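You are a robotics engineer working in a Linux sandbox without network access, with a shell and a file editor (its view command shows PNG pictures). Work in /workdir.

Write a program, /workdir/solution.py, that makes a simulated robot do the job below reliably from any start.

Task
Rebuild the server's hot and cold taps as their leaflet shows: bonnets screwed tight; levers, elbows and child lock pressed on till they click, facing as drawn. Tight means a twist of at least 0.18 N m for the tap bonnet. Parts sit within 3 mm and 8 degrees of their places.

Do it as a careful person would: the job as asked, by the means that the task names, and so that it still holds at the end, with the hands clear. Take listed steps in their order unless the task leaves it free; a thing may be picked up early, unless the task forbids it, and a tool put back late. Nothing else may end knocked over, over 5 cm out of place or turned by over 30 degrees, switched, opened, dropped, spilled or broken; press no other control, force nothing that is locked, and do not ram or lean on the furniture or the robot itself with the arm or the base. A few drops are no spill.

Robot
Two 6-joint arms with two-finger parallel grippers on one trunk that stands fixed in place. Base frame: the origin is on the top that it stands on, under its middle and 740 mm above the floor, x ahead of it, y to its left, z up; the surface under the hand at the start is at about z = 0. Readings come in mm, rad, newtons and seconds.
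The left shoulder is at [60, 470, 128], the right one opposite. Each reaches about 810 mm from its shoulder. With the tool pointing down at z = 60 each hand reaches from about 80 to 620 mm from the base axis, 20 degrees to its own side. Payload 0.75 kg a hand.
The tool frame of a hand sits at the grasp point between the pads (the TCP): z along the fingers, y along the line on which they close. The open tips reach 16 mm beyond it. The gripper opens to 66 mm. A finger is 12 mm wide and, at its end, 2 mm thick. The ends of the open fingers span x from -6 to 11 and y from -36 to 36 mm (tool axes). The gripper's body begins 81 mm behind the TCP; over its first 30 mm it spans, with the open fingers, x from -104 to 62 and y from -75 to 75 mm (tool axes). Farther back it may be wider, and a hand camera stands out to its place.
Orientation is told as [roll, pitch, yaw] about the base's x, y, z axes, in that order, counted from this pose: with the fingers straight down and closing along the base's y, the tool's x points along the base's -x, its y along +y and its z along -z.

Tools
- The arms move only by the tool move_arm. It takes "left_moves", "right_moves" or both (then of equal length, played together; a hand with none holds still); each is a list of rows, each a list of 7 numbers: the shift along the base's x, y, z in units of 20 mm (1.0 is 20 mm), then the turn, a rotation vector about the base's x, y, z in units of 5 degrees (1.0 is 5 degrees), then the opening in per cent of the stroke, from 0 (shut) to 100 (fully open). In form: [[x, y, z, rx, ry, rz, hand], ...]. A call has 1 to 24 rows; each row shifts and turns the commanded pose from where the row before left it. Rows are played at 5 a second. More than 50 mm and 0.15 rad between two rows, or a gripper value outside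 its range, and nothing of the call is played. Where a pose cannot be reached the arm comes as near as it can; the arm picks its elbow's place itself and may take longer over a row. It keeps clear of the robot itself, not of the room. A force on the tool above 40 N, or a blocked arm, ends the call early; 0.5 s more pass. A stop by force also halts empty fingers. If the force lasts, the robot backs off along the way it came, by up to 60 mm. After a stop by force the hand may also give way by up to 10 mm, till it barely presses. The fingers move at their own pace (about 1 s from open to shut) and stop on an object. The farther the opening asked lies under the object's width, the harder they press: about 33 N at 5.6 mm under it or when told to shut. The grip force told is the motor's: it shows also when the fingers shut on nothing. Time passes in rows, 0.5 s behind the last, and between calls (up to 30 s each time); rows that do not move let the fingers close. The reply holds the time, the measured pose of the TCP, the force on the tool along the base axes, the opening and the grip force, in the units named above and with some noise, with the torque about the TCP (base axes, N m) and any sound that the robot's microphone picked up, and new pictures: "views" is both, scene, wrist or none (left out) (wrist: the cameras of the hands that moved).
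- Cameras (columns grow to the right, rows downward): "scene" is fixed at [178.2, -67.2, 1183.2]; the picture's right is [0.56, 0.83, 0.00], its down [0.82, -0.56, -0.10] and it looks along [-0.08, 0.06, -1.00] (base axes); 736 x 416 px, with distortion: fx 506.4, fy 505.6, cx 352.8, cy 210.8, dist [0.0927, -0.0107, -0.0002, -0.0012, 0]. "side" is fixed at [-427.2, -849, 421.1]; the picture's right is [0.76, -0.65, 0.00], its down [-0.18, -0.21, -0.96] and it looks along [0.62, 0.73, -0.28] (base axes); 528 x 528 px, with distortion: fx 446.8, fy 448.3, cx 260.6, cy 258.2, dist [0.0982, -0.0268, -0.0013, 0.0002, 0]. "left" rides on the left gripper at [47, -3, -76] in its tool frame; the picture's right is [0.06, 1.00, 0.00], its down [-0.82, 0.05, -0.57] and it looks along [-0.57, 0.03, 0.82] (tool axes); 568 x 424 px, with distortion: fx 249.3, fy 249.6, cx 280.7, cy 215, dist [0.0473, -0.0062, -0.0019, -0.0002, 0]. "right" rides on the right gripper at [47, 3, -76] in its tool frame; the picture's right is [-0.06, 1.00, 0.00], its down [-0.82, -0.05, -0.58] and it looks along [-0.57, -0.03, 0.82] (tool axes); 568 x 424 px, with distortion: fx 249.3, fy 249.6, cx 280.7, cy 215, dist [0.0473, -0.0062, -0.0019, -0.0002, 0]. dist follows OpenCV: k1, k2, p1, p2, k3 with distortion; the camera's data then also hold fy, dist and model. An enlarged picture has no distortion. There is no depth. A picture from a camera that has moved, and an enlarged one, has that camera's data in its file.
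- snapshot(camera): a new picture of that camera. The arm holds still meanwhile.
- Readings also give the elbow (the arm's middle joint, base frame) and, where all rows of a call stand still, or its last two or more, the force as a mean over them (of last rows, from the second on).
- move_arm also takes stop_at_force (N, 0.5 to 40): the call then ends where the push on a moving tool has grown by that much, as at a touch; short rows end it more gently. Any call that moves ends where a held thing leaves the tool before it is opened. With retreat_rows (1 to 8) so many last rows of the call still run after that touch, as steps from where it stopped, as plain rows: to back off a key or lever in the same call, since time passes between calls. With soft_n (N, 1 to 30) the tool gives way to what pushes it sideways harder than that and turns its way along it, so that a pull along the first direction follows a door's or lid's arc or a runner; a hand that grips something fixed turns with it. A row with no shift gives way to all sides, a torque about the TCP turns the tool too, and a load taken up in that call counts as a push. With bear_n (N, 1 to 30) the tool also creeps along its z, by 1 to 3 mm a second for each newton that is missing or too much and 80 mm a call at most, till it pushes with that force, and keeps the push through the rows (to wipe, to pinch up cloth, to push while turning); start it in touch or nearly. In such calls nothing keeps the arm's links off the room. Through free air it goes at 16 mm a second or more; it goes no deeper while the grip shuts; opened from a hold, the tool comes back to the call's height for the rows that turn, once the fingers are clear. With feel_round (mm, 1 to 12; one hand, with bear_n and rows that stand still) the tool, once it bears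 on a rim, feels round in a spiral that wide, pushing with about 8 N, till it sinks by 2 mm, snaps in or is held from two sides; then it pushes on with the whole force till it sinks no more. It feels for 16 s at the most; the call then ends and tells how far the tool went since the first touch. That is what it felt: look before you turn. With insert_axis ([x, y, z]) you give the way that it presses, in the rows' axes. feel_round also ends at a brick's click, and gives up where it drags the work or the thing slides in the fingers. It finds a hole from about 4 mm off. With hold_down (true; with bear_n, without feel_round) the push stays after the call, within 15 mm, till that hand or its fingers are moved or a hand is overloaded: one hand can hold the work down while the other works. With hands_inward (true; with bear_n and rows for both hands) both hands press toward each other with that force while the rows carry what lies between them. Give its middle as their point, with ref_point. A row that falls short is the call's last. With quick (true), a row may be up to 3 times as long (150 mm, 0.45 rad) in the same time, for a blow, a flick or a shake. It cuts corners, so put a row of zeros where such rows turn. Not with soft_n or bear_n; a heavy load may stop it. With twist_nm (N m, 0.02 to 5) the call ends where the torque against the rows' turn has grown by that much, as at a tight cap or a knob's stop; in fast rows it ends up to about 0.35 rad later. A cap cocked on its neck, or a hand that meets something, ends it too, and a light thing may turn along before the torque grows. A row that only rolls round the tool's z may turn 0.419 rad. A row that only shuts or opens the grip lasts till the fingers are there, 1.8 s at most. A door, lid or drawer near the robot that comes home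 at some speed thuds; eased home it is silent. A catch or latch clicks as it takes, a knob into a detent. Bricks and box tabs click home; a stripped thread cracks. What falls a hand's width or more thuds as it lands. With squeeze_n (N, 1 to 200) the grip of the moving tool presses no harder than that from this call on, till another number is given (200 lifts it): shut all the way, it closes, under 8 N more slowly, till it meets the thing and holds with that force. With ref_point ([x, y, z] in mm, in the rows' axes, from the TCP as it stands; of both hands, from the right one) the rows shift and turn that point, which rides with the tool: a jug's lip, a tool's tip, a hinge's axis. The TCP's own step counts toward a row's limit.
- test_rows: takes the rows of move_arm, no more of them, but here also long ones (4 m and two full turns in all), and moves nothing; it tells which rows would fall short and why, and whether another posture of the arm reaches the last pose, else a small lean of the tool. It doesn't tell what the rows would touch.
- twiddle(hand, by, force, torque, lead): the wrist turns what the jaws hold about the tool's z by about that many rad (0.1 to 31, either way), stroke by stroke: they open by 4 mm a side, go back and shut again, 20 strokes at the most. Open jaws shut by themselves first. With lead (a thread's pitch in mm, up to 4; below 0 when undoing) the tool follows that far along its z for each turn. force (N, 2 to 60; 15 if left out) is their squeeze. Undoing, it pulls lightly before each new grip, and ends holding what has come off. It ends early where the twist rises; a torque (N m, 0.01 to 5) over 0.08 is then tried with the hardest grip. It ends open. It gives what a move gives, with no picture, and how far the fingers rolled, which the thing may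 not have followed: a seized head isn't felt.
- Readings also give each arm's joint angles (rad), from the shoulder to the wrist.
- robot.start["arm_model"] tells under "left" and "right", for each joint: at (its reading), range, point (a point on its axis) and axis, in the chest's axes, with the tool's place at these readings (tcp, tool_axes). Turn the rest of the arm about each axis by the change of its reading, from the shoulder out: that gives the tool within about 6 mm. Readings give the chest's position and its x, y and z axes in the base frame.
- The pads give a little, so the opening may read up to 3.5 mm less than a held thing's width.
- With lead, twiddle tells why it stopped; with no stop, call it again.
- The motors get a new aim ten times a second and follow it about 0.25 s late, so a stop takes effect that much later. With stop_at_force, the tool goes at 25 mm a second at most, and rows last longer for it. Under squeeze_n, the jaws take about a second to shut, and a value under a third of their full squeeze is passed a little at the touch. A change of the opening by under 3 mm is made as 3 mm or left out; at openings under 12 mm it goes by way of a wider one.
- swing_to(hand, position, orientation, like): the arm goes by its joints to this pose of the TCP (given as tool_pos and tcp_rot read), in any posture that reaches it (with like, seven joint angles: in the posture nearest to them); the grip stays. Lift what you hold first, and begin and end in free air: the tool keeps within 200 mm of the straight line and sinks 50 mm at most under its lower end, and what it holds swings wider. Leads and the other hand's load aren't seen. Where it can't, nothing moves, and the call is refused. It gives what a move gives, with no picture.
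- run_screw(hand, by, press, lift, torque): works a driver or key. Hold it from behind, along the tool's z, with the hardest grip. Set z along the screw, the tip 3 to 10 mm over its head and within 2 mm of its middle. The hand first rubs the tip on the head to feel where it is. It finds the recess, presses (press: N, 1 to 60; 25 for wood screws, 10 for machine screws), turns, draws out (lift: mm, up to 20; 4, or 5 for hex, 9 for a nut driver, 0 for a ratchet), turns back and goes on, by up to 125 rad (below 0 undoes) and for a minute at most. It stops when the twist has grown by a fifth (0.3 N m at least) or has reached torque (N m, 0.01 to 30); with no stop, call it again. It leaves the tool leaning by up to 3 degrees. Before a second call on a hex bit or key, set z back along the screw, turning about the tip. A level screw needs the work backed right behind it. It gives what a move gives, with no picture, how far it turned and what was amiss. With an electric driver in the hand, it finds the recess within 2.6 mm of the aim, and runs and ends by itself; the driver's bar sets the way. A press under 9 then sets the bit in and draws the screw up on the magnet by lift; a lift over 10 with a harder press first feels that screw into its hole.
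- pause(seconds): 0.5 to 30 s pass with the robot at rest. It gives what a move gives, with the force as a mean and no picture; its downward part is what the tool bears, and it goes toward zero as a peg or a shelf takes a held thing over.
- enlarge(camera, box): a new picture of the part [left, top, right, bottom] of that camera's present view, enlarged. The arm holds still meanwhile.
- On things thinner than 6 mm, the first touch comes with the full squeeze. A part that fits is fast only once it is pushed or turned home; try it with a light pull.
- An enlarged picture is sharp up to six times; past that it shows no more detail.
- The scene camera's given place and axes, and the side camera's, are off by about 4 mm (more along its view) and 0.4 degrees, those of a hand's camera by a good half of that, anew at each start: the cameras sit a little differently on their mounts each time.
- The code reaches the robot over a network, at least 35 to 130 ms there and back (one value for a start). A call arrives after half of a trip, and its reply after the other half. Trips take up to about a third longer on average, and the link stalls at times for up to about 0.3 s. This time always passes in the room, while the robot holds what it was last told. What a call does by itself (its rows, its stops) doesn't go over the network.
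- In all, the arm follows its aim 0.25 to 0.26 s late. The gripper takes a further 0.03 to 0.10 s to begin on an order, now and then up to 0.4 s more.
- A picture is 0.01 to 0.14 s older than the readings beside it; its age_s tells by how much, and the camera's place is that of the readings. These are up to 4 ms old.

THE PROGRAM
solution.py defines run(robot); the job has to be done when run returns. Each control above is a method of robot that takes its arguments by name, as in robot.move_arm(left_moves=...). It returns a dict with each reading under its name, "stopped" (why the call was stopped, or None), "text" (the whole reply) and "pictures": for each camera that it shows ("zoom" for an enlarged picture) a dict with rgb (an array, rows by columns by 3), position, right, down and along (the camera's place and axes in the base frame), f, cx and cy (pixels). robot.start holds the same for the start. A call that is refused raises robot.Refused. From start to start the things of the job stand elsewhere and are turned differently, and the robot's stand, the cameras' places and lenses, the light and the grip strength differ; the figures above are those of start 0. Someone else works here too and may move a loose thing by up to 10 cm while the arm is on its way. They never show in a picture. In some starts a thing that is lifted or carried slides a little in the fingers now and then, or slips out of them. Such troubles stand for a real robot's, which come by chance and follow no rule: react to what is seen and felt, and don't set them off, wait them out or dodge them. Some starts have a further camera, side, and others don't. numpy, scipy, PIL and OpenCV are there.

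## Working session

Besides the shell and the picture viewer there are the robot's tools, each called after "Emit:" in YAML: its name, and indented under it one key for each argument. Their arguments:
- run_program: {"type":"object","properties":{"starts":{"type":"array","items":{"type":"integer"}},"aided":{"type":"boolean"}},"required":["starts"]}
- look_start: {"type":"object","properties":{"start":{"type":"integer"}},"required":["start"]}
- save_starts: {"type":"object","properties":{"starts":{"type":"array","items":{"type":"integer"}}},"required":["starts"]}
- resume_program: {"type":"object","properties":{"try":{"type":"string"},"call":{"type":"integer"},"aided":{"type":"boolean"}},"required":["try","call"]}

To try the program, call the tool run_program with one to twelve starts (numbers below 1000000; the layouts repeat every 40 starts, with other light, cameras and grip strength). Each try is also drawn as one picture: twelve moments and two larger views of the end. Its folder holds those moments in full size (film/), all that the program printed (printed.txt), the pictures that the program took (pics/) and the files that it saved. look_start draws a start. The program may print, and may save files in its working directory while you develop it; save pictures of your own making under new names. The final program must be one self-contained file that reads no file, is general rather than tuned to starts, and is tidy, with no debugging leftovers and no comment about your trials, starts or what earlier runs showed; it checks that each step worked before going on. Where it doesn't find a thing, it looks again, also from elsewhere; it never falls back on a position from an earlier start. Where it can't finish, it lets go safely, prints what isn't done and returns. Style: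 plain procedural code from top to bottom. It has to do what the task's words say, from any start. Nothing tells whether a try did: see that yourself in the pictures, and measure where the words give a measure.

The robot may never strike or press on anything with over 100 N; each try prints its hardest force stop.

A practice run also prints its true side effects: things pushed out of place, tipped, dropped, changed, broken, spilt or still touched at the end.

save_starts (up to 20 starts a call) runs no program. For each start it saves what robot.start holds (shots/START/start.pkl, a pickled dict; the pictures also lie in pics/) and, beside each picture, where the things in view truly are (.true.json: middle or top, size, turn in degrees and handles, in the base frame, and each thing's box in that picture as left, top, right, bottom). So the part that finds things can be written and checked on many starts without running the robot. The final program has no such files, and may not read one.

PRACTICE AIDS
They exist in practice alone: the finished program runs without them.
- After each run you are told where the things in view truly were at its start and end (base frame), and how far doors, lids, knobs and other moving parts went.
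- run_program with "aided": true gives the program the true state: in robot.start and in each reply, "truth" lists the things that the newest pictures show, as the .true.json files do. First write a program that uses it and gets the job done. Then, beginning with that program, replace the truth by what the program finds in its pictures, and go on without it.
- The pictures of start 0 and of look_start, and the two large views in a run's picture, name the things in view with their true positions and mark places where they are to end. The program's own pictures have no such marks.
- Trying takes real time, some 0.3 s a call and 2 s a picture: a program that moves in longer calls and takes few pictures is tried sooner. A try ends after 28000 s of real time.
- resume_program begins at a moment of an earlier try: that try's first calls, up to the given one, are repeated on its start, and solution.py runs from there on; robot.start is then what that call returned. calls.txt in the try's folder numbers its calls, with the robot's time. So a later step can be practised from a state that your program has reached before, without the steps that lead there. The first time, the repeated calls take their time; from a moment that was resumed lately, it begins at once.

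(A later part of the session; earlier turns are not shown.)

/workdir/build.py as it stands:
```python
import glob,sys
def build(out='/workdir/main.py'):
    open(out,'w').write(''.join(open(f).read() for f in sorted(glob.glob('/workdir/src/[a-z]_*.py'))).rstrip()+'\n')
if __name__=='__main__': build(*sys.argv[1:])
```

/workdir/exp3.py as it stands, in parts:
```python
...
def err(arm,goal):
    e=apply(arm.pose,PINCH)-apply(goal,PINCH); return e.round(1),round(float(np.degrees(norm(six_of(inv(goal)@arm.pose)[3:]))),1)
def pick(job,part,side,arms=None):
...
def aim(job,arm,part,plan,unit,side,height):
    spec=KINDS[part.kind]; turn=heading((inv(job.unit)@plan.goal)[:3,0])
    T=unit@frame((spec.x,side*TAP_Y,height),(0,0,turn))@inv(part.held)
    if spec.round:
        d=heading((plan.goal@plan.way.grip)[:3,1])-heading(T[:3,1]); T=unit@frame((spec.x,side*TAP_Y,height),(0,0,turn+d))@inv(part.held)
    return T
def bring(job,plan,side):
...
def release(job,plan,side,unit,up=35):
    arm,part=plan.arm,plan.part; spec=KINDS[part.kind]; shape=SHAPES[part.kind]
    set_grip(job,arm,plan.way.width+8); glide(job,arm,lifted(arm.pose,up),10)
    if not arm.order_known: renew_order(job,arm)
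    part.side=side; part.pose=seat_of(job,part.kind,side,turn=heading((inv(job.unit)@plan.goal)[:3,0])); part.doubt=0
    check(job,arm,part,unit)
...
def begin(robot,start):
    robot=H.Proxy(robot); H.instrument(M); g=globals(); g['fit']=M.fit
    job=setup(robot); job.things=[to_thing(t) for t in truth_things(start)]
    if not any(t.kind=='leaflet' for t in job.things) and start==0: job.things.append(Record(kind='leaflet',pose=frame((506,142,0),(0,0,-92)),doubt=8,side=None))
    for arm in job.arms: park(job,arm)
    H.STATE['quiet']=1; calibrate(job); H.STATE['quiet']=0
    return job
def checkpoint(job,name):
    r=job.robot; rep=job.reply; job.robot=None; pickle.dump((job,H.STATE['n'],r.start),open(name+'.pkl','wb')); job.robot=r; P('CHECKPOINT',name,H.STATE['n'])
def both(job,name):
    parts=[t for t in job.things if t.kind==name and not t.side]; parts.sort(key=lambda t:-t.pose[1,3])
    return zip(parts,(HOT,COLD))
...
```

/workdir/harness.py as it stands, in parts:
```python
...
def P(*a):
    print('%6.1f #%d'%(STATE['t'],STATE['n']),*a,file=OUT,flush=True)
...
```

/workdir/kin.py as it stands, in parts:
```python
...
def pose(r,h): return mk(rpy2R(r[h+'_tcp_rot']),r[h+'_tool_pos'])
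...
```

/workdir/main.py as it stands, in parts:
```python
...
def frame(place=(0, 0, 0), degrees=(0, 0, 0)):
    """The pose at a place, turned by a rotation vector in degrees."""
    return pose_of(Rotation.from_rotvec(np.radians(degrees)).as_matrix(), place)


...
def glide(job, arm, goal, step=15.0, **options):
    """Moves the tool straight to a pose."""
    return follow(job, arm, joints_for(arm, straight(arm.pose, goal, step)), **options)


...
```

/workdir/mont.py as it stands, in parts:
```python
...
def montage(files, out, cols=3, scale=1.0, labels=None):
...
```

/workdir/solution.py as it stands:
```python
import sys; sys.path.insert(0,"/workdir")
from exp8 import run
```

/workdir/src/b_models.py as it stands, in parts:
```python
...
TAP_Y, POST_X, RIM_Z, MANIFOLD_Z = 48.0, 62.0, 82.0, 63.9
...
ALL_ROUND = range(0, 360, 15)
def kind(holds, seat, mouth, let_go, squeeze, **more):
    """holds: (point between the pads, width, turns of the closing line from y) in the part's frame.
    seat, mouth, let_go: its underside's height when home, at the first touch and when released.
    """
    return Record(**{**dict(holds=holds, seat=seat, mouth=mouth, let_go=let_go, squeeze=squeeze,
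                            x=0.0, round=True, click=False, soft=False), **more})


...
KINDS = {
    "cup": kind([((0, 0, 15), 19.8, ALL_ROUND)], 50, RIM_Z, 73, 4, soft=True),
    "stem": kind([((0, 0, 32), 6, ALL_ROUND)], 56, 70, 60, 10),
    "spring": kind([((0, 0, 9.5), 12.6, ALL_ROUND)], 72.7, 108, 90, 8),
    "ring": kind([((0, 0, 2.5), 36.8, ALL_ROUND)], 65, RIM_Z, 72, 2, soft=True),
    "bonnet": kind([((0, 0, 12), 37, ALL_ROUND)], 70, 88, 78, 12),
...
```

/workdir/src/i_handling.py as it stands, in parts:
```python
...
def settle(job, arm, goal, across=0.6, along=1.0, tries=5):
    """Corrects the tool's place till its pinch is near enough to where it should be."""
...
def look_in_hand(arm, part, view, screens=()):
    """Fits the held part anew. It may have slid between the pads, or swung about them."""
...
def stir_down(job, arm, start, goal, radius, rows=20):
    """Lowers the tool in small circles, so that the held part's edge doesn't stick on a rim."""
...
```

```bash
cd /workdir && cat src/h_planning.py src/i_handling.py harness.py exp1.py exp3.py exp8.py
```

```text
# ---------------------------------------------------------------------------------- planning

ROOM_FOR_FINGERS = 11.0


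def seat_of(job, name, side, height=None, turn=0):
    """The pose of a fitted part, or of one held over its place."""
    spec = KINDS[name]
    height = spec.seat if height is None else height
    return job.unit @ frame((spec.x, side * TAP_Y, height), (0, 0, turn))


def top_of(shape, pose):
    return max(apply(pose @ p.at, p.middle)[2] + np.abs((pose @ p.at)[2, :3]) @ p.half
               for p in shape)


def ways_to_hold(part):
    """Grips from above with a level closing line: the tool's poses in the part's frame."""
    ways = []
    for point, width, turns in KINDS[part.kind].holds:
        for turn in turns:
            start = frame(point, (0, 0, turn))
            if abs((part.pose @ start)[2, 1]) > 0.2:
                continue
            for lean in np.arange(-180, 180, 7.5):
                grip = start @ frame(degrees=(0, lean, 0)) @ pose_of(FINGERS_DOWN, 0) @ frame(-PINCH)
                if (part.pose @ grip)[2, 2] < -0.55:
                    ways.append(Record(grip=grip, width=width, lean=lean, point=point))
    return ways


def posture_costs(job, arm, poses, width, without, rise):
    """How awkward it is to come down to some tool poses; infinite where it can't be done."""
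    low, high = joints_for(arm, poses), joints_for(arm, lifted(poses, rise))
    costs = np.full(len(poses), np.inf)
    ok = in_range(arm, low) & in_range(arm, high) & (high[:, 2] > 0.42)
    if ok.any():
        low, high = low[ok], high[ok]
        room = clearance(job, arm, np.vstack([low, (low + high) / 2, high]), width, without)
        room = room.reshape(3, -1)
        lean = angle_between(poses[ok, :3, 2], [0, 0, -1])
        cost = ((lean / 35) ** 2 + (low[:, 5] / 2.2) ** 2 + (low[:, 3] / 1.0) ** 2
                + (np.maximum(0.8 - high[:, 2], 0) / 0.3) ** 2
                + np.maximum(low[:, 4] - 1.95, 0) * 3
                + 1.5 * np.exp(-np.maximum(room[0], 0) / 3)
                + 1.5 * np.exp(-np.maximum(room[2], 0) / 6))
        costs[ok] = np.where(room.min(0) > 0, cost, np.inf)
    return costs


def plan_move(job, arm, part, goals, extra, rise):
    """The best grip on a part from which the arm can bring it to one of some poses."""
    ways = ways_to_hold(part)
    for width in {way.width for way in ways}:
        alike = [way for way in ways if way.width == width]
        poses = part.pose @ np.array([way.grip for way in alike])
        above = top_of(SHAPES[part.kind], part.pose) + 25 - apply(part.pose, alike[0].point)[2]
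        costs = posture_costs(job, arm, poses, width + ROOM_FOR_FINGERS, [part], above)
        for way, cost in zip(alike, costs):
            way.cost = cost
    best, tried = Record(cost=np.inf), set()
    for way in sorted(ways, key=lambda way: way.cost):
        if way.cost >= best.cost:
            break
        if KINDS[part.kind].round and way.lean in tried:
            continue
        tried.add(way.lean)
        under = [thing for thing in job.things if thing is part]
        costs = way.cost + extra + posture_costs(job, arm, goals @ way.grip, way.width + 7, under, rise)
        if costs.min() < best.cost:
            best = Record(cost=costs.min(), arm=arm, part=part, way=way, goal=goals[costs.argmin()],
                          pick_cost=way.cost)
    return best


def plan_fitting(job, part, side, arms):
    spec = KINDS[part.kind]
    turns = np.arange(-180, 180, 15)
    goals = np.array([seat_of(job, part.kind, side, spec.let_go, turn) for turn in turns])
    extra = np.where(spec.round | (turns == 0), 0, 2.5 + np.abs(turns) / 90)
    rise = max(spec.mouth, 108 * (part.kind == "ring")) + 12 - spec.let_go
    return min((plan_move(job, arm, part, goals, extra, rise) for arm in arms),
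               key=lambda plan: plan.cost)


# ---------------------------------------------------------------------------------- handling

def middle_of(shape):
    corners = np.vstack([apply(p.at, p.middle + p.half * np.array([[1], [-1]])) for p in shape])
    return (corners.min(0) + corners.max(0)) / 2


def round_about(point, radius):
    return point + radius * np.vstack([np.eye(3), -np.eye(3)])


def settle(job, arm, goal, across=0.6, along=1.0, tries=5):
    """Corrects the tool's place till its pinch is near enough to where it should be."""
    for _ in range(tries):
        error = apply(arm.pose, PINCH) - apply(goal, PINCH)
        if norm(error[:2]) < across and abs(error[2]) < along:
            return True
        if not glide(job, arm, goal, 6.0):
            break
    return False


def look_at_part(job, arm, part, reach):
    """Fits a loose part in a close picture; it keeps its height and its way up."""
    shape = SHAPES[part.kind]
    middle = apply(part.pose, middle_of(shape))
    view = hand_view(job, arm, round_about(middle, 28 + reach))
    scale = view.f / norm(middle - view.pose[:3, 3])
    trials = []
    for turn in (0,) if KINDS[part.kind].round and part.pose[2, 2] > 0.9 else range(-18, 19, 6):
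        pose = frame(middle, (0, 0, turn)) @ frame(-middle) @ part.pose
        score, shift = best_shift(view, shape, pose, reach * scale, max(1, round(scale / 2)), 1.0)
        trials.append((score, slid(view, pose, middle, shift)))
    pose = max(trials, key=lambda trial: trial[0])[1]
    return fit(view, shape, pose, frame(apply(pose, middle_of(shape))), (4, 4, 2, 0.6, 0.6, 6),
               step=0.6)


def held_shape(arm, part):
    """Rubber is flattened between the fingers."""
    spec = KINDS[part.kind]
    share = min(arm.width / spec.holds[0][1], 1.0) if spec.soft else 1.0
    return placed(SHAPES[part.kind], inv(part.held) @ np.diag([1, share, 1, 1]) @ part.held)


def look_in_hand(arm, part, view, screens=()):
    """Fits the held part anew. It may have slid between the pads, or swung about them."""
    shape, about = held_shape(arm, part), arm.pose @ frame(PINCH)
    widths = (9, 6, 4, 2.5, 1.5, 1, 1)
    found = fit(view, shape, arm.pose @ part.held, about, (1, 0.3, 1, 1.5, 3, 1.5), None, widths,
                0.6, screens)
    if found.quality < 0.85 * part.quality:
        scale = view.f / norm(about[:3, 3] - view.pose[:3, 3])
        trials = []
        for swing in range(-32, 33, 8):
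            for depth in (-4, 0, 4):
                pose = about @ frame((0, 0, depth), (0, swing, 0)) @ frame(-PINCH) @ part.held
                score, shift = best_shift(view, shape, pose, 4 * scale, 3, 1.0, screens)
                trials.append((score, swung(view, pose, about[:3, 3], shift)))
        for _, pose in sorted(trials, key=lambda trial: -trial[0])[:3]:
            other = fit(view, shape, pose, about, (2, 0.6, 2.5, 2, 5, 2), None, widths, 0.6, screens)
            if other.quality > found.quality + 0.05:
                found = other
    if found.quality > 0.35:
        part.held, part.quality = inv(arm.pose) @ found.pose, (part.quality + found.quality) / 2
    return found


def stir_down(job, arm, start, goal, radius, rows=20):
    """Lowers the tool in small circles, so that the held part's edge doesn't stick on a rim."""
    share = np.arange(1, rows + 1) / rows
    angle, size = np.arange(rows) * 2 * np.pi / 5, radius * np.minimum(1, 2 * (1 - share))
    places = start[:3, 3] + np.outer(share, goal[:3, 3] - start[:3, 3])
    places[:, :2] += size[:, None] * np.c_[np.cos(angle), np.sin(angle)]
    path = joints_for(arm, pose_of(np.tile(goal[:3, :3], (rows, 1, 1)), places))
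    return follow(job, arm, path, free=False)
"""dev only: logging proxy + monkeypatches"""
import sys,os,pickle,time,traceback,json
os.environ.setdefault('OMP_NUM_THREADS','1'); os.environ.setdefault('OPENBLAS_NUM_THREADS','1')
import numpy as np, cv2
cv2.setNumThreads(1)
np.set_printoptions(precision=2,suppress=True,linewidth=220)
OUT=None; STATE=dict(n=0,k=0,t=0,truth=None,dir='.')
def P(*a):
    print('%6.1f #%d'%(STATE['t'],STATE['n']),*a,file=OUT,flush=True)
def extra(r): return [l for l in r['text'].split('\n') if l and not l.startswith(('stops so far','left_','right_','chest','time','left joints','right joints'))]
def strip(r):
    e=dict(r); e['pictures']={c:{k:v for k,v in p.items() if k!='rgb'} for c,p in r.get('pictures',{}).items()}; return e
class Proxy:
    def __init__(s,robot):
        global OUT
        s._r=robot; s.start=robot.start; s.Refused=robot.Refused; OUT=open('out.txt','w'); s._f=open('calls.pkl','wb')
        STATE['truth']=robot.start.get('truth'); pickle.dump(('start',{},robot.start),s._f)
    def __getattr__(s,name):
        def call(**kw):
            STATE['n']+=1
            try: r=getattr(s._r,name)(**kw)
            except s.Refused as e:
                P('REFUSED',name,e); pickle.dump((name,kw,str(e)),s._f); s._f.flush(); STATE['n']-=0; raise
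            e=strip(r)
            for c,p in r.get('pictures',{}).items(): e['pictures'][c]['png']=cv2.imencode('.png',p['rgb'],[cv2.IMWRITE_PNG_COMPRESSION,1])[1].tobytes()
            pickle.dump((name,kw,e),s._f); s._f.flush()
            STATE['t']=r.get('time',STATE['t'])
            if r.get('truth'): STATE['truth']=r['truth']
            if name not in('enlarge','snapshot'):
                x=extra(r)
                if x or r.get('stopped'): P('  <%s>'%name,{k:v for k,v in kw.items() if 'moves' not in k and k not in('like','position','orientation')},' | '.join(x).replace('; the commanded pose is now the measured one',' [cmd=meas]').replace('(the readings are from after the stop)',''))
            return r
        return call
def read_calls(d):
    f=open(d+'/calls.pkl','rb')
    while True:
        try: yield pickle.load(f)
        except EOFError: return
def unpng(r):
    for p in r.get('pictures',{}).values():
        if 'png' in p: p['rgb']=cv2.imdecode(np.frombuffer(p['png'],np.uint8),1)
    return r
class Diverged(BaseException): pass
class Replay:
    class Refused(Exception): pass
    def __init__(s,d,out=sys.stdout):
        global OUT
        OUT=out; s._it=read_calls(d); s.start=next(s._it)[2]; STATE['truth']=s.start.get('truth')
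    def __getattr__(s,name):
        def call(**kw):
            STATE['n']+=1
            try: n,k,r=next(s._it)
            except StopIteration: raise Diverged('end')
            if n!=name: raise Diverged(f"call {STATE['n']}: {name} vs logged {n}")
            if isinstance(r,str): raise s.Refused(r)
            STATE['t']=r.get('time',STATE['t'])
            if r.get('truth'): STATE['truth']=r['truth']
            return unpng(r)
        return call
def draw(M,view,shape,pose,screens=(),col=(0,255,0),im=None,step=1.5):
    if im is None:
        im=np.ascontiguousarray(view.rgb[:,:,::-1]); m=cv2.morphologyEx(view.mask,cv2.MORPH_GRADIENT,np.ones((2,2),np.uint8)); im[m>0]=(255,120,0)
    pts,_=M.outline(view,shape,pose,step,screens)
    for x,y in M.pixels(view,M.apply(pose,pts)): cv2.circle(im,(int(x*8),int(y*8)),6,col,-1,cv2.LINE_AA,3)
    return im
def instrument(M,save=True):
    fit=M.fit; os.makedirs(STATE['dir']+'/fits',exist_ok=True)
    def fit2(view,shape,pose,about,spread,*a,**k):
        f=fit(view,shape,pose,about,spread,*a,**k)
        name=next((n for n,s in M.SHAPES.items() if len(s)==len(shape) and s[0].half is shape[0].__dict__.get('half')),'unit' if shape is M.UNIT else 'other')
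        if STATE.get('quiet'): return f
        d=M.six_of(np.linalg.inv(about)@f.pose@np.linalg.inv(pose)@about); STATE['k']+=1
        P('  fit%d'%STATE['k'],name,'q%.2f'%f.quality,'n',f.count,'d',d[:3].round(1),np.degrees(d[3:]).round(1),'at',f.pose[:3,3].round(1))
        if save: cv2.imwrite(STATE['dir']+'/fits/%03d.jpg'%STATE['k'],draw(M,view,shape,f.pose,k.get('screens',())),[cv2.IMWRITE_JPEG_QUALITY,88])
        return f
    M.fit=fit2
def truth(name,near=None):
    t=[t for t in STATE['truth'] or [] if name in t['name']]
    if near is not None: t.sort(key=lambda t:np.linalg.norm(np.array(t['centre'])-near))
    return t
import sys; sys.path.insert(0,'/workdir')
import harness as H, main as M, numpy as np, pickle
from harness import P
from main import Record,frame
def setup(robot):
    st=robot.start
    job=Record(robot=robot,arms=[M.make_arm(st,h) for h in M.HANDS],things=[],unit=None)
    M.take_readings(job,st)
    for arm in job.arms: M.measure_mount(arm,M.make_view(st['pictures'][arm.hand]))
    v=M.make_view(st['pictures']['scene']); T=frame((260,10,0))
    sc,sh=M.best_shift(v,M.UNIT,T,75,1,4); T=M.slid(v,T,(T@M.UNIT_MIDDLE)[:3,3],sh)
    job.unit=M.fit(v,M.UNIT,T,T@M.UNIT_MIDDLE,(15,15,.1,.01,.01,5),widths=(2,1.5,1,1),step=2.5).pose
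    adj=M.adjust
    def adj2(*a):
        r=adj(*a); P('adjust',np.degrees([a.offsets for a in job.arms]).round(2).tolist(),job.unit[:3,3],M.heading(job.unit[:3,0]).round(2),'res',np.abs(r).max(1)); return r
    M.adjust=adj2
    return job
def run(robot):
    robot=H.Proxy(robot); H.instrument(M); job=setup(robot)
    for arm in job.arms: M.park(job,arm)
    P(M.calibrate(job))
    arm=job.arms[1]
    for i,(x,y,z,yaw) in enumerate([(300,-300,100,0),(300,-250,90,0),(200,-300,90,40),(100,-200,90,80)]):
        T=frame((x,y,z),(0,0,yaw))@M.pose_of(M.FINGERS_DOWN,0); M.travel(job,arm,M.joints_for(arm,T))
        for k in range(4):
            e=M.six_of(M.inv(T)@arm.pose); P('err',e[:3],np.degrees(e[3:]),(arm.lag*1000).T.round(1).tolist())
            if k==1: T=M.lifted(T,-15)
            M.glide(job,arm,T,8)
    r=robot.test_rows(right_moves=[[-4,8,-3,0,0,0,100]]); P(r.keys(),r['text'])
    r=robot.test_rows(right_moves=[[0,0,1,0,0,0,100]]); P(r['text'])
import sys; sys.path.insert(0,'/workdir')
import harness as H, main as M, numpy as np, pickle, json, glob, os
from harness import P
from main import *
from exp1 import setup
NAMES={'valve cup':'cup','valve stem':'stem','valve spring':'spring','sealing ring':'ring','tap bonnet':'bonnet','inlet elbow':'elbow','red tap lever':'red lever','blue tap lever':'blue lever','child lock button':'lock','tap parts block':'block','tap leaflet':'leaflet'}
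M.SHAPES['block']=[box((75,28,5),frame((0,0,5))),turned([(10,16),(21,16)],at=frame((48,0,0))),turned([(10,16),(21,16)],at=frame((-48,0,0)))]
M.SHAPES['leaflet']=[box((210,3,164),frame((0,0,133),(-36,0,0)))]
def truth_things(start):
    out=[]
    for f in glob.glob('/workdir/shots/%d/pics/*.true.json'%start):
        for t in json.load(open(f))['things']:
            if not any(o['name']==t['name'] and o['centre']==t['centre'] for o in out): out.append(t)
    return out
def to_thing(t):
    k=NAMES[t['name']]; c=np.array(t['centre']); T=frame((c[0],c[1],t['foot_top_z'][0]),(0,0,t['yaw']))
    if 'lever' in k: T=T@frame(degrees=(0,0,90))@frame((20.5,0,0))
    return Record(kind=k,pose=T,doubt=2.0,side=None,centre=c)
def TT(name,near):
    t=H.truth(name,near)[:1]
    return [(x['centre'],x['yaw'],x['tilt'],x['foot_top_z']) for x in t]
def FULL(k): return next(n for n,v in NAMES.items() if v==k)
def sided(job,P0,k=6):
    st=job.robot.start['pictures']['side']; v=make_view(st)
    p=take_picture(job,'side',v,pixels(v,round_about(P0,45)),k)
    H.STATE['k']+=1; H.cv2.imwrite('fits/%03d.jpg'%H.STATE['k'],p['rgb'][:,:,::-1]); P('  side pic',H.STATE['k'])
def err(arm,goal):
    e=apply(arm.pose,PINCH)-apply(goal,PINCH); return e.round(1),round(float(np.degrees(norm(six_of(inv(goal)@arm.pose)[3:]))),1)
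def pick(job,part,side,arms=None):
    plan=plan_fitting(job,part,side,arms or job.arms)
    if plan.cost==np.inf: P('NO PLAN',part.kind); return None
    arm=plan.arm; take_turn(job,arm); shape=SHAPES[part.kind]; spec=KINDS[part.kind]
    P('==',part.kind,side,arm.hand,'cost %.1f %.1f'%(plan.cost,plan.pick_cost),'lean',plan.way.lean,joints_for(arm,part.pose@plan.way.grip),joints_for(arm,plan.goal@plan.way.grip))
    up=top_of(shape,part.pose)+22-apply(part.pose,plan.way.point)[2]
    travel(job,arm,joints_for(arm,lifted(part.pose@plan.way.grip,up)),STROKE)
    f=look_at_part(job,arm,part,14); part.pose=f.pose
    goal=part.pose@plan.way.grip
    arm.opening=plan.way.width+ROOM_FOR_FINGERS
    glide(job,arm,lifted(goal,up-14)); P('over',*err(arm,lifted(goal,up-14)))
    f=look_at_part(job,arm,part,4); part.pose=f.pose; goal=part.pose@plan.way.grip
    glide(job,arm,lifted(goal,1.5),6); P('down',*err(arm,goal)); settle(job,arm,goal,0.8,1.0); P('settled',*err(arm,goal))
    set_grip(job,arm,0,squeeze_n=spec.squeeze); P('grip',arm.width,job.reply[arm.hand+'_gripper_force'],*err(arm,goal))
    part.held=inv(arm.pose)@part.pose; part.held[1,3]-=apply(part.held,plan.way.point)[1]
    glide(job,arm,lifted(arm.pose,30),8); P('lifted',arm.width,job.reply[arm.hand+'_gripper_force'])
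    view=hand_view(job,arm,round_about(apply(arm.pose@part.held,middle_of(shape)),30)); part.quality=.75; look_in_hand(arm,part,view)
    P('truth',TT(FULL(part.kind),arm.pose[:3,3]),'est',apply(arm.pose@part.held,middle_of(shape)).round(1))
    return plan
def aim(job,arm,part,plan,unit,side,height):
    spec=KINDS[part.kind]; turn=heading((inv(job.unit)@plan.goal)[:3,0])
    T=unit@frame((spec.x,side*TAP_Y,height),(0,0,turn))@inv(part.held)
    if spec.round:
        d=heading((plan.goal@plan.way.grip)[:3,1])-heading(T[:3,1]); T=unit@frame((spec.x,side*TAP_Y,height),(0,0,turn+d))@inv(part.held)
    return T
def bring(job,plan,side):
    arm,part=plan.arm,plan.part; spec=KINDS[part.kind]; shape=SHAPES[part.kind]
    top=max(spec.mouth,108*(part.kind in('ring','bonnet')))
    travel(job,arm,joints_for(arm,aim(job,arm,part,plan,job.unit,side,top+14)),load=load_balls(shape,part.held),without=[part])
    unit=job.unit
    for h in (top+14,spec.mouth+4):
        T=aim(job,arm,part,plan,unit,side,h)
        if h<top+10: glide(job,arm,T,6)
        P('at',h,*err(arm,T),arm.width)
        tap=apply(unit,(spec.x,side*TAP_Y,72))
        view=hand_view(job,arm,None if h>top+10 else np.vstack([round_about(tap,40),round_about(apply(arm.pose@part.held,middle_of(shape)),22)]))
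        look_in_hand(arm,part,view)
        scr=placed(shape,arm.pose@part.held)+[p for t in job.things if t.side for p in placed(SHAPES[t.kind],t.pose)]
        f=fit(view,UNIT,job.unit,frame(tap),(3,3,1.5,.4,.4,.4),step=1.0,screens=scr); unit=f.pose
    return unit
def lower(job,plan,side,unit):
    arm,part=plan.arm,plan.part; spec=KINDS[part.kind]
    T=aim(job,arm,part,plan,unit,side,spec.mouth+2); glide(job,arm,T,3); P('mouth',*err(arm,T)); settle(job,arm,T,0.5,2.0); P('mouth',*err(arm,T),job.reply[arm.hand+'_ft_force'])
    T=aim(job,arm,part,plan,unit,side,spec.let_go); glide(job,arm,T,3,free=False); P('lowered',*err(arm,T),job.reply[arm.hand+'_ft_force'],arm.width)
def release(job,plan,side,unit,up=35):
    arm,part=plan.arm,plan.part; spec=KINDS[part.kind]; shape=SHAPES[part.kind]
    set_grip(job,arm,plan.way.width+8); glide(job,arm,lifted(arm.pose,up),10)
    if not arm.order_known: renew_order(job,arm)
    part.side=side; part.pose=seat_of(job,part.kind,side,turn=heading((inv(job.unit)@plan.goal)[:3,0])); part.doubt=0
    check(job,arm,part,unit)
def check(job,arm,part,unit):
    shape=SHAPES[part.kind]; T=unit@inv(job.unit)@part.pose; mid=apply(T,middle_of(shape)); view=hand_view(job,arm,round_about(mid,35))
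    scr=placed(UNIT,unit)+[p for t in job.things if t.side and t is not part for p in placed(SHAPES[t.kind],unit@inv(job.unit)@t.pose)]
    fit(view,shape,T,frame(mid),(1,1,4,2,2,5),screens=scr,step=.6)
    P('RESULT',part.kind,TT(FULL(part.kind),mid),'tap',apply(job.unit,(KINDS[part.kind].x,part.side*48,0))[:2].round(1))
    sided(job,mid)
def begin(robot,start):
    robot=H.Proxy(robot); H.instrument(M); g=globals(); g['fit']=M.fit
    job=setup(robot); job.things=[to_thing(t) for t in truth_things(start)]
    if not any(t.kind=='leaflet' for t in job.things) and start==0: job.things.append(Record(kind='leaflet',pose=frame((506,142,0),(0,0,-92)),doubt=8,side=None))
    for arm in job.arms: park(job,arm)
    H.STATE['quiet']=1; calibrate(job); H.STATE['quiet']=0
    return job
def checkpoint(job,name):
    r=job.robot; rep=job.reply; job.robot=None; pickle.dump((job,H.STATE['n'],r.start),open(name+'.pkl','wb')); job.robot=r; P('CHECKPOINT',name,H.STATE['n'])
def both(job,name):
    parts=[t for t in job.things if t.kind==name and not t.side]; parts.sort(key=lambda t:-t.pose[1,3])
    return zip(parts,(HOT,COLD))
def run(robot):
    job=begin(robot,int(os.getcwd().split('start')[-1])%40)
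    for name in ('cup','stem','spring','ring'):
        for part,side in both(job,name):
            plan=pick(job,part,side)
            if not plan: continue
            unit=bring(job,plan,side); lower(job,plan,side,unit); release(job,plan,side,unit)
        checkpoint(job,name)
from exp3 import *
import exp3
def probe(job,plan,side,offs):
    arm,part=plan.arm,plan.part; spec=KINDS[part.kind]; shape=SHAPES[part.kind]
    unit=bring(job,plan,side)
    for i,(ox,oy,r) in enumerate(offs):
        Y=arm.pose[:3,1]*[1,1,0]; Y/=norm(Y); X=np.cross(Y,[0,0,-1]); U=frame(X*ox+Y*oy)@unit
        T0=aim(job,arm,part,plan,U,side,spec.mouth+1.5); glide(job,arm,T0,3); settle(job,arm,T0,0.5,1.5); e0=err(arm,T0)[0]; F0=np.array(job.reply[arm.hand+'_ft_force'])
        T=aim(job,arm,part,plan,U,side,spec.let_go); stir_down(job,arm,T0,T,r); e=err(arm,T)[0]; F=np.array(job.reply[arm.hand+'_ft_force'])
        tap=apply(unit,(spec.x,side*TAP_Y,80))
        view=hand_view(job,arm,round_about(apply(arm.pose@part.held,middle_of(shape)),28))
        f=look_in_hand(arm,part,view,placed(UNIT,unit)); Z=f.pose[:3,2]; t=TT(FULL(part.kind),tap)[0]
        P('PROBE',(ox,oy,r),'miss',np.round([e0@X+ox,e0@Y+oy],1),'after',np.round([e@X+ox,e@Y+oy,e[2]],1),'dF',(F-F0).round(0),'w',arm.width,'est',np.degrees([Z@X,Z@Y]).round(0),round(f.pose[2,3]+10),'q%.2f'%f.quality,'true',t[2],t[0][2])
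        if i==len(offs)-1 or abs(arm.width-plan.way.width)>6: break
        glide(job,arm,lifted(arm.pose,14),4)
        for k in range(2):
            view=hand_view(job,arm,np.vstack([round_about(tap,36),round_about(apply(arm.pose@part.held,middle_of(shape)),22)]))
            look_in_hand(arm,part,view)
            if k==0: glide(job,arm,aim(job,arm,part,plan,unit,side,spec.mouth+4),4)
        unit=M.fit(view,UNIT,job.unit,frame(tap),(3,3,1.5,.4,.4,.4),step=1.0,screens=placed(shape,arm.pose@part.held)).pose
    release(job,plan,side,unit)
def run(robot):
    S=int(os.getcwd().split('start')[-1]); V=S//40
    job=begin(robot,S%40); exp3.sided=lambda *a:None
    KINDS['cup'].squeeze=3; r=(0,1,1.8,1.3)[V]
    if V==3: KINDS['cup'].squeeze=7
    for part,side in both(job,'cup'):
        plan=pick(job,part,side)
        probe(job,plan,side,[(x,y,r) for x,y in ([(0,0),(.7,0),(-.7,0),(1.4,0),(-1.4,0),(0,0)] if side>0 else [(0,0),(0,1),(0,-1),(1,1),(-1,-1),(0,0)])])
```

View /workdir/start0/pics/000_scene.png

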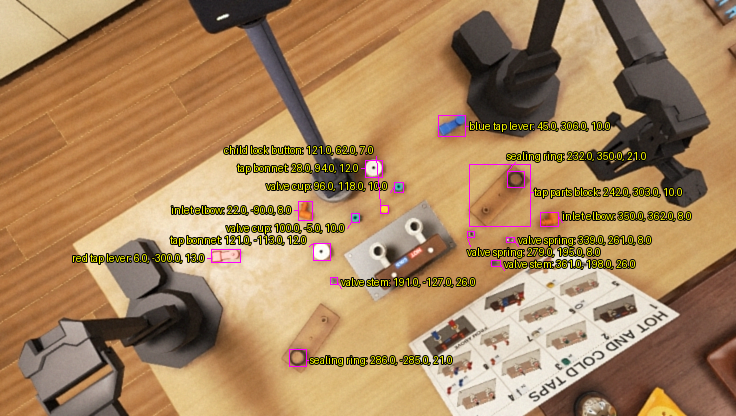

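```bash
cd /workdir && cat exp4.py exp7.py; cat sf.py mont.py; ls runs | tail -5; ls runs/017* ; cat shots/0/pics/*scene.true.json | head -c 1500
```

```text
from exp3 import *
def lying(t,up): return frame(t.centre*[1,1,0]+[0,0,9],(0,0,up[0]))@frame(degrees=(90*up[1],0,0))@frame((-10,0,-14))
def shots(job,arm,part,mid,specs,store):
    for lean,az,dist in specs:
        yaws=np.arange(-180,180,10) if az is None else az+np.array([0,10,-10,20,-20])
        Ts=np.array([frame(mid,(0,0,y))@frame(degrees=(0,-lean,0))@pose_of(FINGERS_DOWN,0)@frame((-3,0,-dist)) for y in yaws])
        c=posture_costs(job,arm,Ts,STROKE,[],15)
        if c.min()==np.inf: P('skip',part.kind,lean,az); continue
        T=Ts[c.argmin()]; travel(job,arm,joints_for(arm,T),STROKE)
        v=hand_view(job,arm,round_about(mid,34 if 'lever' in part.kind else 24 if part.kind!='stem' else 30),most=5)
        store.append((part.kind,id(part),part.pose,H.STATE['n'],v.pose,v.mask))
        yield v
def run(robot):
    job=begin(robot,0); store=[]; L,R=job.arms
    checkpoint(job,'cal')
    def near(k,x,y): return min((t for t in job.things if t.kind==k),key=lambda t:norm(t.centre[:2]-[x,y]))
    items=[(L,near('cup',96,118)),(L,near('lock',0,0)),(L,near('blue lever',0,0)),(L,near('ring',232,350)),(L,near('spring',339,261)),(L,near('stem',361,198)),(L,near('elbow',350,362)),(R,near('ring',286,-285)),(R,near('stem',191,-127)),(R,near('bonnet',121,-113)),(R,near('red lever',0,0))]
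    for arm,part in items:
        take_turn(job,arm); mid=part.centre+[4,3,0]; h=part.centre[2]*2 if part.kind!='ring' else 10
        d=h/2+36; specs=[(0,None,d),(-22,None,d),(38,None,d+5)]
        if part.kind in('elbow','red lever','blue lever'):
            a=heading(mid-arm.shoulder); specs+=[(25,a+70,d+5),(25,a-70,d+5),(-15,a+80,d)]
        for i,v in enumerate(shots(job,arm,part,mid,specs,store)):
            if i==0:
                S=SHAPES[part.kind]; sc=v.f/130
                if part.kind=='elbow': c=[lying(part,(y,u)) for y in range(0,360,8) for u in (1,-1)]
                elif 'lever' in part.kind: c=[part.pose,frame(part.centre,(0,0,180))@frame(-part.centre)@part.pose]
                else: c=[part.pose]
                r=[best_shift(v,S,T,12*sc,3,1.5)+(T,) for T in c]; s,sh,T=max(r,key=lambda x:x[0]); T=slid(v,T,mid,sh)
                part.pose=M.fit(v,S,T,frame(mid),(4,4,.3,.2,.2,6)).pose; store[-1]=store[-1][:2]+(part.pose,)+store[-1][3:]
    pickle.dump(store,open('store.pkl','wb')); checkpoint(job,'shots')
    for arm,part in items:
        if part.kind not in('cup','lock','blue lever','bonnet'): continue
        other=R if arm is L else L; s=arm.side; spec=KINDS[part.kind]
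        plan=plan_move(job,arm,part,part.pose[None],0,30); take_turn(job,arm); goal=part.pose@plan.way.grip
        travel(job,arm,joints_for(arm,lifted(goal,40)),plan.way.width+12); glide(job,arm,lifted(goal,12),8); glide(job,arm,lifted(goal,1),4); settle(job,arm,goal)
        set_grip(job,arm,0,squeeze_n=3 if part.kind=='cup' else 12); P(part.kind,'width',arm.width,job.reply[arm.hand+'_gripper_force']); glide(job,arm,lifted(goal,40),10)
        v=hand_view(job,arm,round_about(apply(arm.pose,PINCH),25)); H.STATE['k']+=1; H.cv2.imwrite('fits/%03d.jpg'%H.STATE['k'],v.rgb[:,:,::-1]); P('held pic',H.STATE['k'],arm.width)
        p=np.array([220,s*60,330.]); travel(job,arm,joints_for(arm,pointing(arm,p,60,0,PINCH)))
        travel(job,other,joints_for(other,pointing(other,np.array([190,-s*110,235.]),85,0,PINCH)))
        v=hand_view(job,other,round_about(apply(arm.pose,PINCH+[0,0,8]),26),most=6); H.STATE['k']+=1; H.cv2.imwrite('fits/%03d.jpg'%H.STATE['k'],v.rgb[:,:,::-1]); P('under pic',H.STATE['k'])
        park(job,other); travel(job,arm,joints_for(arm,lifted(goal,40))); glide(job,arm,lifted(goal,10),8); glide(job,arm,goal,3); set_grip(job,arm,plan.way.width+12); glide(job,arm,lifted(goal,40),10)
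from exp3 import *
def nudge(job,arm,shift,joints,rows=1,centre=True,**k):
    q=arm.q; p=apply(arm.pose,PINCH)
    J=np.array([(apply(tool_pose(arm,q+1e-4*np.eye(6)[j]),PINCH)-p)/1e-4 for j in joints]).T
    use=np.abs(shift)>0
    dq=np.zeros(6); dq[joints]=np.linalg.lstsq(J[use],np.array(shift)[use],rcond=None)[0]
    base=q-arm.offsets+sag(arm,q)+arm.lag[:,0]
    O=np.array([base+dq*s+np.sign(dq)*arm.lag[:,1] for s in np.arange(1,rows+1)/rows])
    if not centre: O[:,dq==0]=joints_for(arm,arm.order)[dq==0]
    play(job,arm,tool_pose(arm,O),**k)
    P('nudge',joints,'want',apply(tool_pose(arm,q+dq),PINCH)-p,'err',apply(arm.pose,PINCH)-apply(tool_pose(arm,q+dq),PINCH),'dq',(dq*1000).round(1),'e',((arm.q-q-dq)*1000).round(1))
def run(robot):
    robot=H.Proxy(robot); H.instrument(M); job=setup(robot); rng=np.random.default_rng(1)
    for arm in job.arms: park(job,arm)
    arm=job.arms[0]
    for tgt,lean in (((192,88,150),0),((300,-40,150),20)):
        T=pointing(arm,np.array(tgt,float),lean,0,PINCH); travel(job,arm,joints_for(arm,lifted(T,10))); glide(job,arm,T,3)
        def still(n):
            for k in range(n):
                q=arm.q; p=apply(arm.pose,PINCH)
                if k%2: take_readings(job,robot.pause(seconds=1.5))
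                else: play(job,arm,[arm.order])
                P('still',apply(arm.pose,PINCH)-p,((arm.q-q)*1000).round(1))
        still(4); P('lag',(arm.lag*1000).T.round(1).tolist())
        q=arm.q; play(job,arm,[resting_order(arm)]); P('centred',((arm.q-q)*1000).round(1)); still(4)
        for k in range(8):
            s=rng.normal(0,1,3); s[2]=0; nudge(job,arm,s,[3,4])
        for k in range(4): nudge(job,arm,[0,0,-5],[1],3)
        nudge(job,arm,[0,0,20],[1],3)
        for k in range(2): nudge(job,arm,[0,0,-11],[1],5)
import sys,cv2
from mont import montage
d=sys.argv[1]; d=d if '/' in d else 'runs/'+d
ks=[int(k) for k in sys.argv[2].split(',')]
montage([cv2.imread(f'{d}/fits/{k:03d}.jpg') for k in ks],'tmp/a.png',int(sys.argv[3]) if len(sys.argv)>3 else 3,float(sys.argv[4]) if len(sys.argv)>4 else 1,ks)
import sys, cv2, numpy as np
def montage(files, out, cols=3, scale=1.0, labels=None):
    ims=[]
    for i,f in enumerate(files):
        im=cv2.imread(f) if isinstance(f,str) else f
        if scale!=1: im=cv2.resize(im,None,fx=scale,fy=scale,interpolation=cv2.INTER_AREA if scale<1 else cv2.INTER_CUBIC)
        im=im.copy()
        if labels: cv2.putText(im,str(labels[i]),(4,16),cv2.FONT_HERSHEY_SIMPLEX,0.55,(0,0,0),3); cv2.putText(im,str(labels[i]),(4,16),cv2.FONT_HERSHEY_SIMPLEX,0.55,(0,255,255),1)
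        ims.append(im)
    h=max(i.shape[0] for i in ims); w=max(i.shape[1] for i in ims)
    rows=(len(ims)+cols-1)//cols
    M=np.zeros((rows*h,cols*w,3),np.uint8)
    for k,im in enumerate(ims):
        r,c=divmod(k,cols); M[r*h:r*h+im.shape[0],c*w:c*w+im.shape[1]]=im
    cv2.imwrite(out,M)
016_start0
017_start0
017_start120
017_start40
017_start80
runs/017_start0:
calls.pkl
calls.txt
film
film.png
fits
out.txt
pics
printed.txt
solution.py

runs/017_start120:
calls.pkl
calls.txt
film
film.png
fits
out.txt
pics
printed.txt
solution.py

runs/017_start40:
calls.pkl
calls.txt
film
film.png
fits
out.txt
pics
printed.txt
solution.py

runs/017_start80:
calls.pkl
calls.txt
film
film.png
fits
out.txt
pics
printed.txt
solution.py
{"time_s": 0.0, "things": [{"name": "valve cup", "centre": [96.0, 118.0, 10.0], "size": [20.0, 20.0, 20.0], "yaw": -171.0, "tilt": 0, "foot_top_z": [0.0, 20.0], "box": [394, 182, 403, 192]}, {"name": "valve stem", "centre": [361.0, 198.0, 26.0], "size": [14.0, 14.0, 52.0], "yaw": 149.0, "tilt": 0, "foot_top_z": [0.0, 52.0], "box": [491, 260, 500, 266]}, {"name": "valve spring", "centre": [339.0, 261.0, 8.0], "size": [14.0, 14.0, 16.0], "yaw": 134.0, "tilt": 0, "foot_top_z": [0.0, 16.0], "box": [506, 237, 514, 242]}, {"name": "sealing ring", "centre": [232.0, 350.0, 21.0], "size": [37.0, 37.0, 5.0], "yaw": -78.0, "tilt": 0, "foot_top_z": [18.0, 23.0], "box": [507, 171, 524, 187]}, {"name": "valve cup", "centre": [100.0, -5.0, 10.0], "size": [20.0, 20.0, 20.0], "yaw": 144.0, "tilt": 0, "foot_top_z": [0.0, 20.0], "box": [351, 213, 359, 222]}, {"name": "valve stem", "centre": [191.0, -127.0, 26.0], "size": [14.0, 14.0, 52.0], "yaw": -122.0, "tilt": 0, "foot_top_z": [0.0, 52.0], "box": [330, 277, 337, 284]}, {"name": "valve spring", "centre": [279.0, 195.0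, 8.0], "size": [14.0, 14.0, 16.0], "yaw": -139.0, "tilt": 0, "foot_top_z": [0.0, 16.0], "box": [467, 231, 474, 237]}, {"name": "sealing ring", "centre": [286.0, -285.0, 21.0], "size": [37.0, 37.0, 5.0], "yaw": -69.0, "tilt": 0, "foot_top_z": [18.0, 23.0], "box": [289, 349, 306, 366]}, {"name": "tap bonnet", "centre": [28.0, 94.0, 12.0], "size": [37.0, 37.0, 23.0], "yaw": 93.0, "tilt": 0, "foot_top_z": [0.0, 23.0], "box": [365, 1
```

```bash
cd /workdir && ls tmp pics | head -100; ls runs | head -30; ls runs/00[1-4]*/pics | head -60
```

```text
pics:

tmp:
a.png
b.png
c.png
fing.pkl
fix.pkl
fixposes.pkl
m0.png
m1.png
m2.png
m3.png
parts.pkl
pp.pkl
003_start0
004_start0
005_start0
006_start0
006_start4
006_start7
007_start0
007_start4
008_start0
009_start0
009_start26
010_start0
011_start0
012_start0
013_start0
013_start120
013_start40
013_start80
014_start0
014_start40
014_start80
015_start0
015_start40
016_start0
017_start0
017_start120
017_start40
017_start80
runs/003_start0/pics:
000_left.json
000_left.png
000_right.json
000_right.png
000_scene.json
000_scene.png
000_side.json
000_side.png
001_zoom.json
001_zoom.png
002_zoom.json
002_zoom.png
003_zoom.json
003_zoom.png
004_zoom.json
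004_zoom.png
005_zoom.json
005_zoom.png
006_zoom.json
006_zoom.png
007_zoom.json
007_zoom.png
008_zoom.json
008_zoom.png

runs/004_start0/pics:
000_left.json
000_left.png
000_right.json
000_right.png
000_scene.json
000_scene.png
000_side.json
000_side.png
008_left.json
008_left.png
051_left.json
051_left.png
053_zoom.json
053_zoom.png
054_left.json
054_left.png
055_zoom.json
055_zoom.png
```

```bash
cd /workdir && python -c "
import cv2,glob
from mont import montage
montage(sorted(glob.glob('runs/003_start0/pics/*_zoom.png')),'tmp/a.png',3,0.7,list(range(1,9)))"
```

```text
(no output)
```

View /workdir/tmp/a.png

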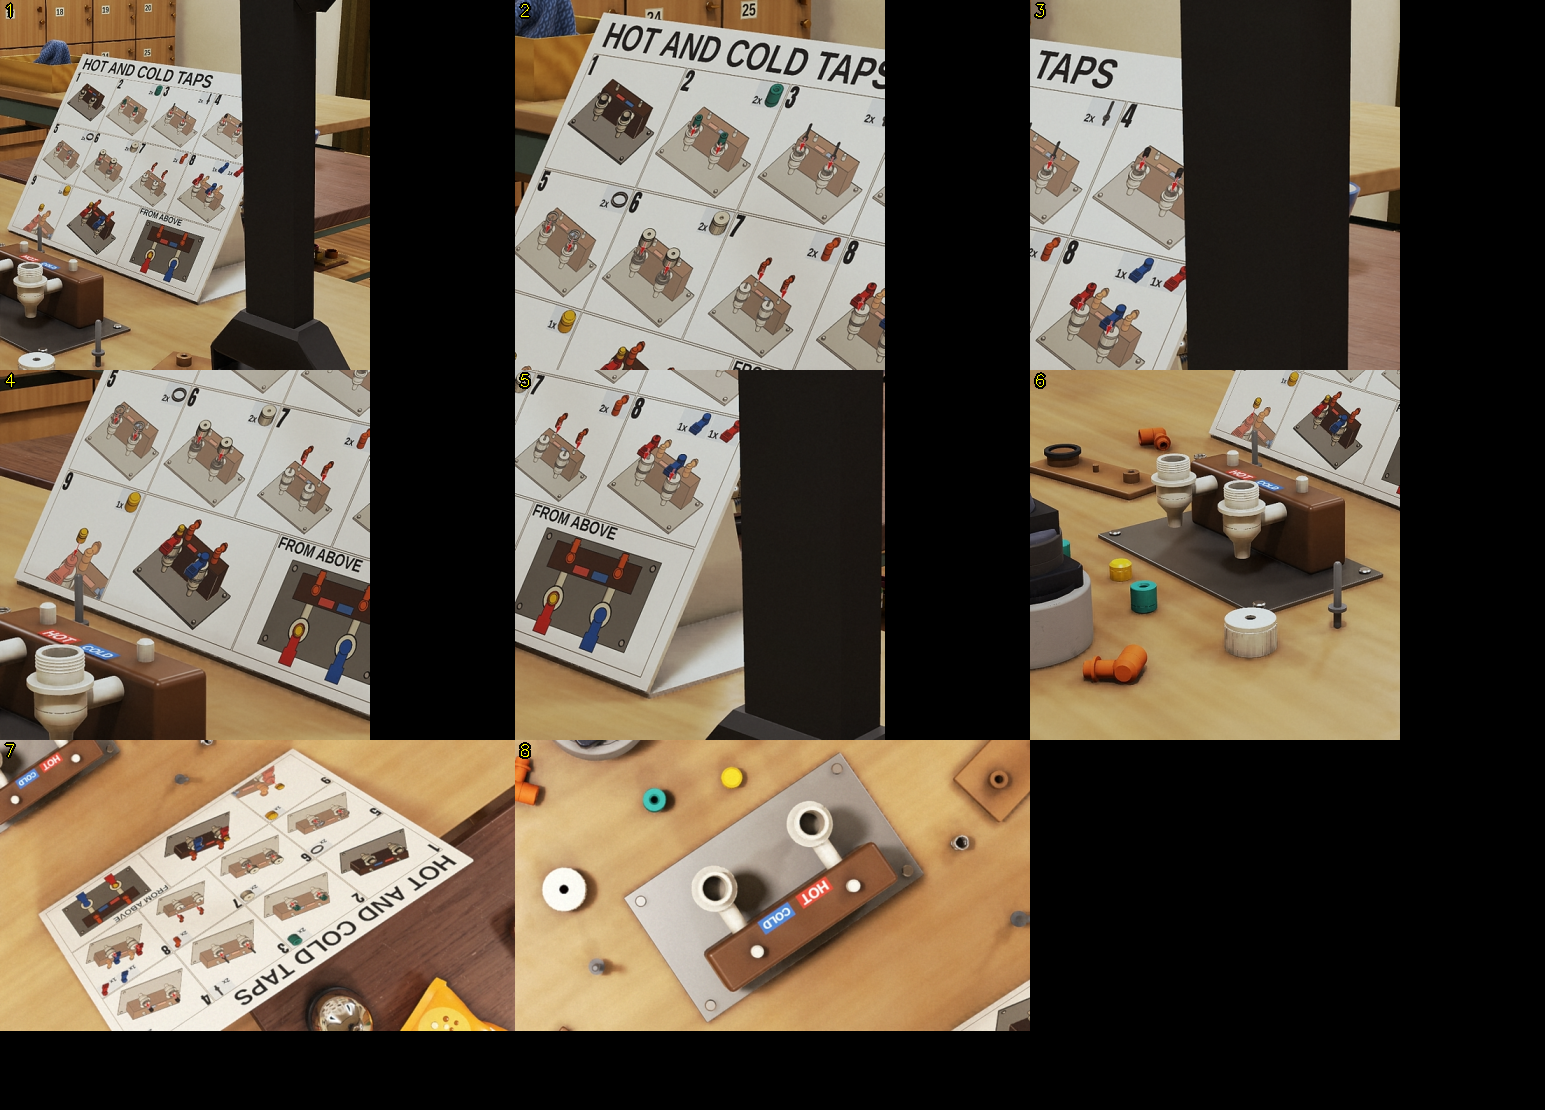

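```bash
cd /workdir && python - <<'E'
import re
s=open('src/i_handling.py').read()
s=s.replace('def look_in_hand(arm, part, view, screens=()):','def look_in_hand(arm, part, view, screens=(), touched=False):').replace('if found.quality < 0.85 * part.quality:','if touched and found.quality < 0.85 * part.quality:')
open('src/i_handling.py','w').write(s)
s=open('src/b_models.py').read()
s=s.replace('kind([((0, 0, 2.5), 36.8, ALL_ROUND)], 65, RIM_Z, 72, 2, soft=True)','kind([((0, 0, -3.5), 36.8, ALL_ROUND)], 65, RIM_Z, 74, 200, soft=True)')
open('src/b_models.py','w').write(s)
E
python build.py
cat > exp9.py <<'E'
from exp3 import *
import exp3
def F(job,arm): return np.array(job.reply[arm.hand+'_ft_force'])
def insert(job,plan,side,bias=0.0,r=0.0):
    arm,part=plan.arm,plan.part; spec=KINDS[part.kind]
    unit=bring(job,plan,side)
    Y=unit_(arm.pose[:3,1]*[1,1,0]); X=np.cross(Y,[0,0,-1]); U=frame(X*bias)@unit
    T0=aim(job,arm,part,plan,U,side,spec.mouth+1.5); glide(job,arm,T0,3); settle(job,arm,T0,0.5,1.5); e0=err(arm,T0)[0]; F0=F(job,arm)
    T=aim(job,arm,part,plan,U,side,spec.let_go); stir_down(job,arm,T0,T,r); P('LOWERED',e0,err(arm,T),(F(job,arm)-F0).round(0),arm.width)
    return unit
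unit_=M.unit
def run(robot):
    S=int(os.getcwd().split('start')[-1])
    job=begin(robot,S%40); KINDS['cup'].squeeze=5
    for name in ('cup','stem','spring'):
        for part,side in both(job,name):
            plan=pick(job,part,side)
            if not plan: continue
            u=insert(job,plan,side,*{'cup':(.7,1.2)}.get(name,(0,0.6))); release(job,plan,side,u)
    checkpoint(job,'springs')
E
echo 'import sys; sys.path.insert(0,"/workdir")
from exp9 import run' > solution.py; cat solution.py
```

```text
import sys; sys.path.insert(0,"/workdir")
from exp9 import run
```

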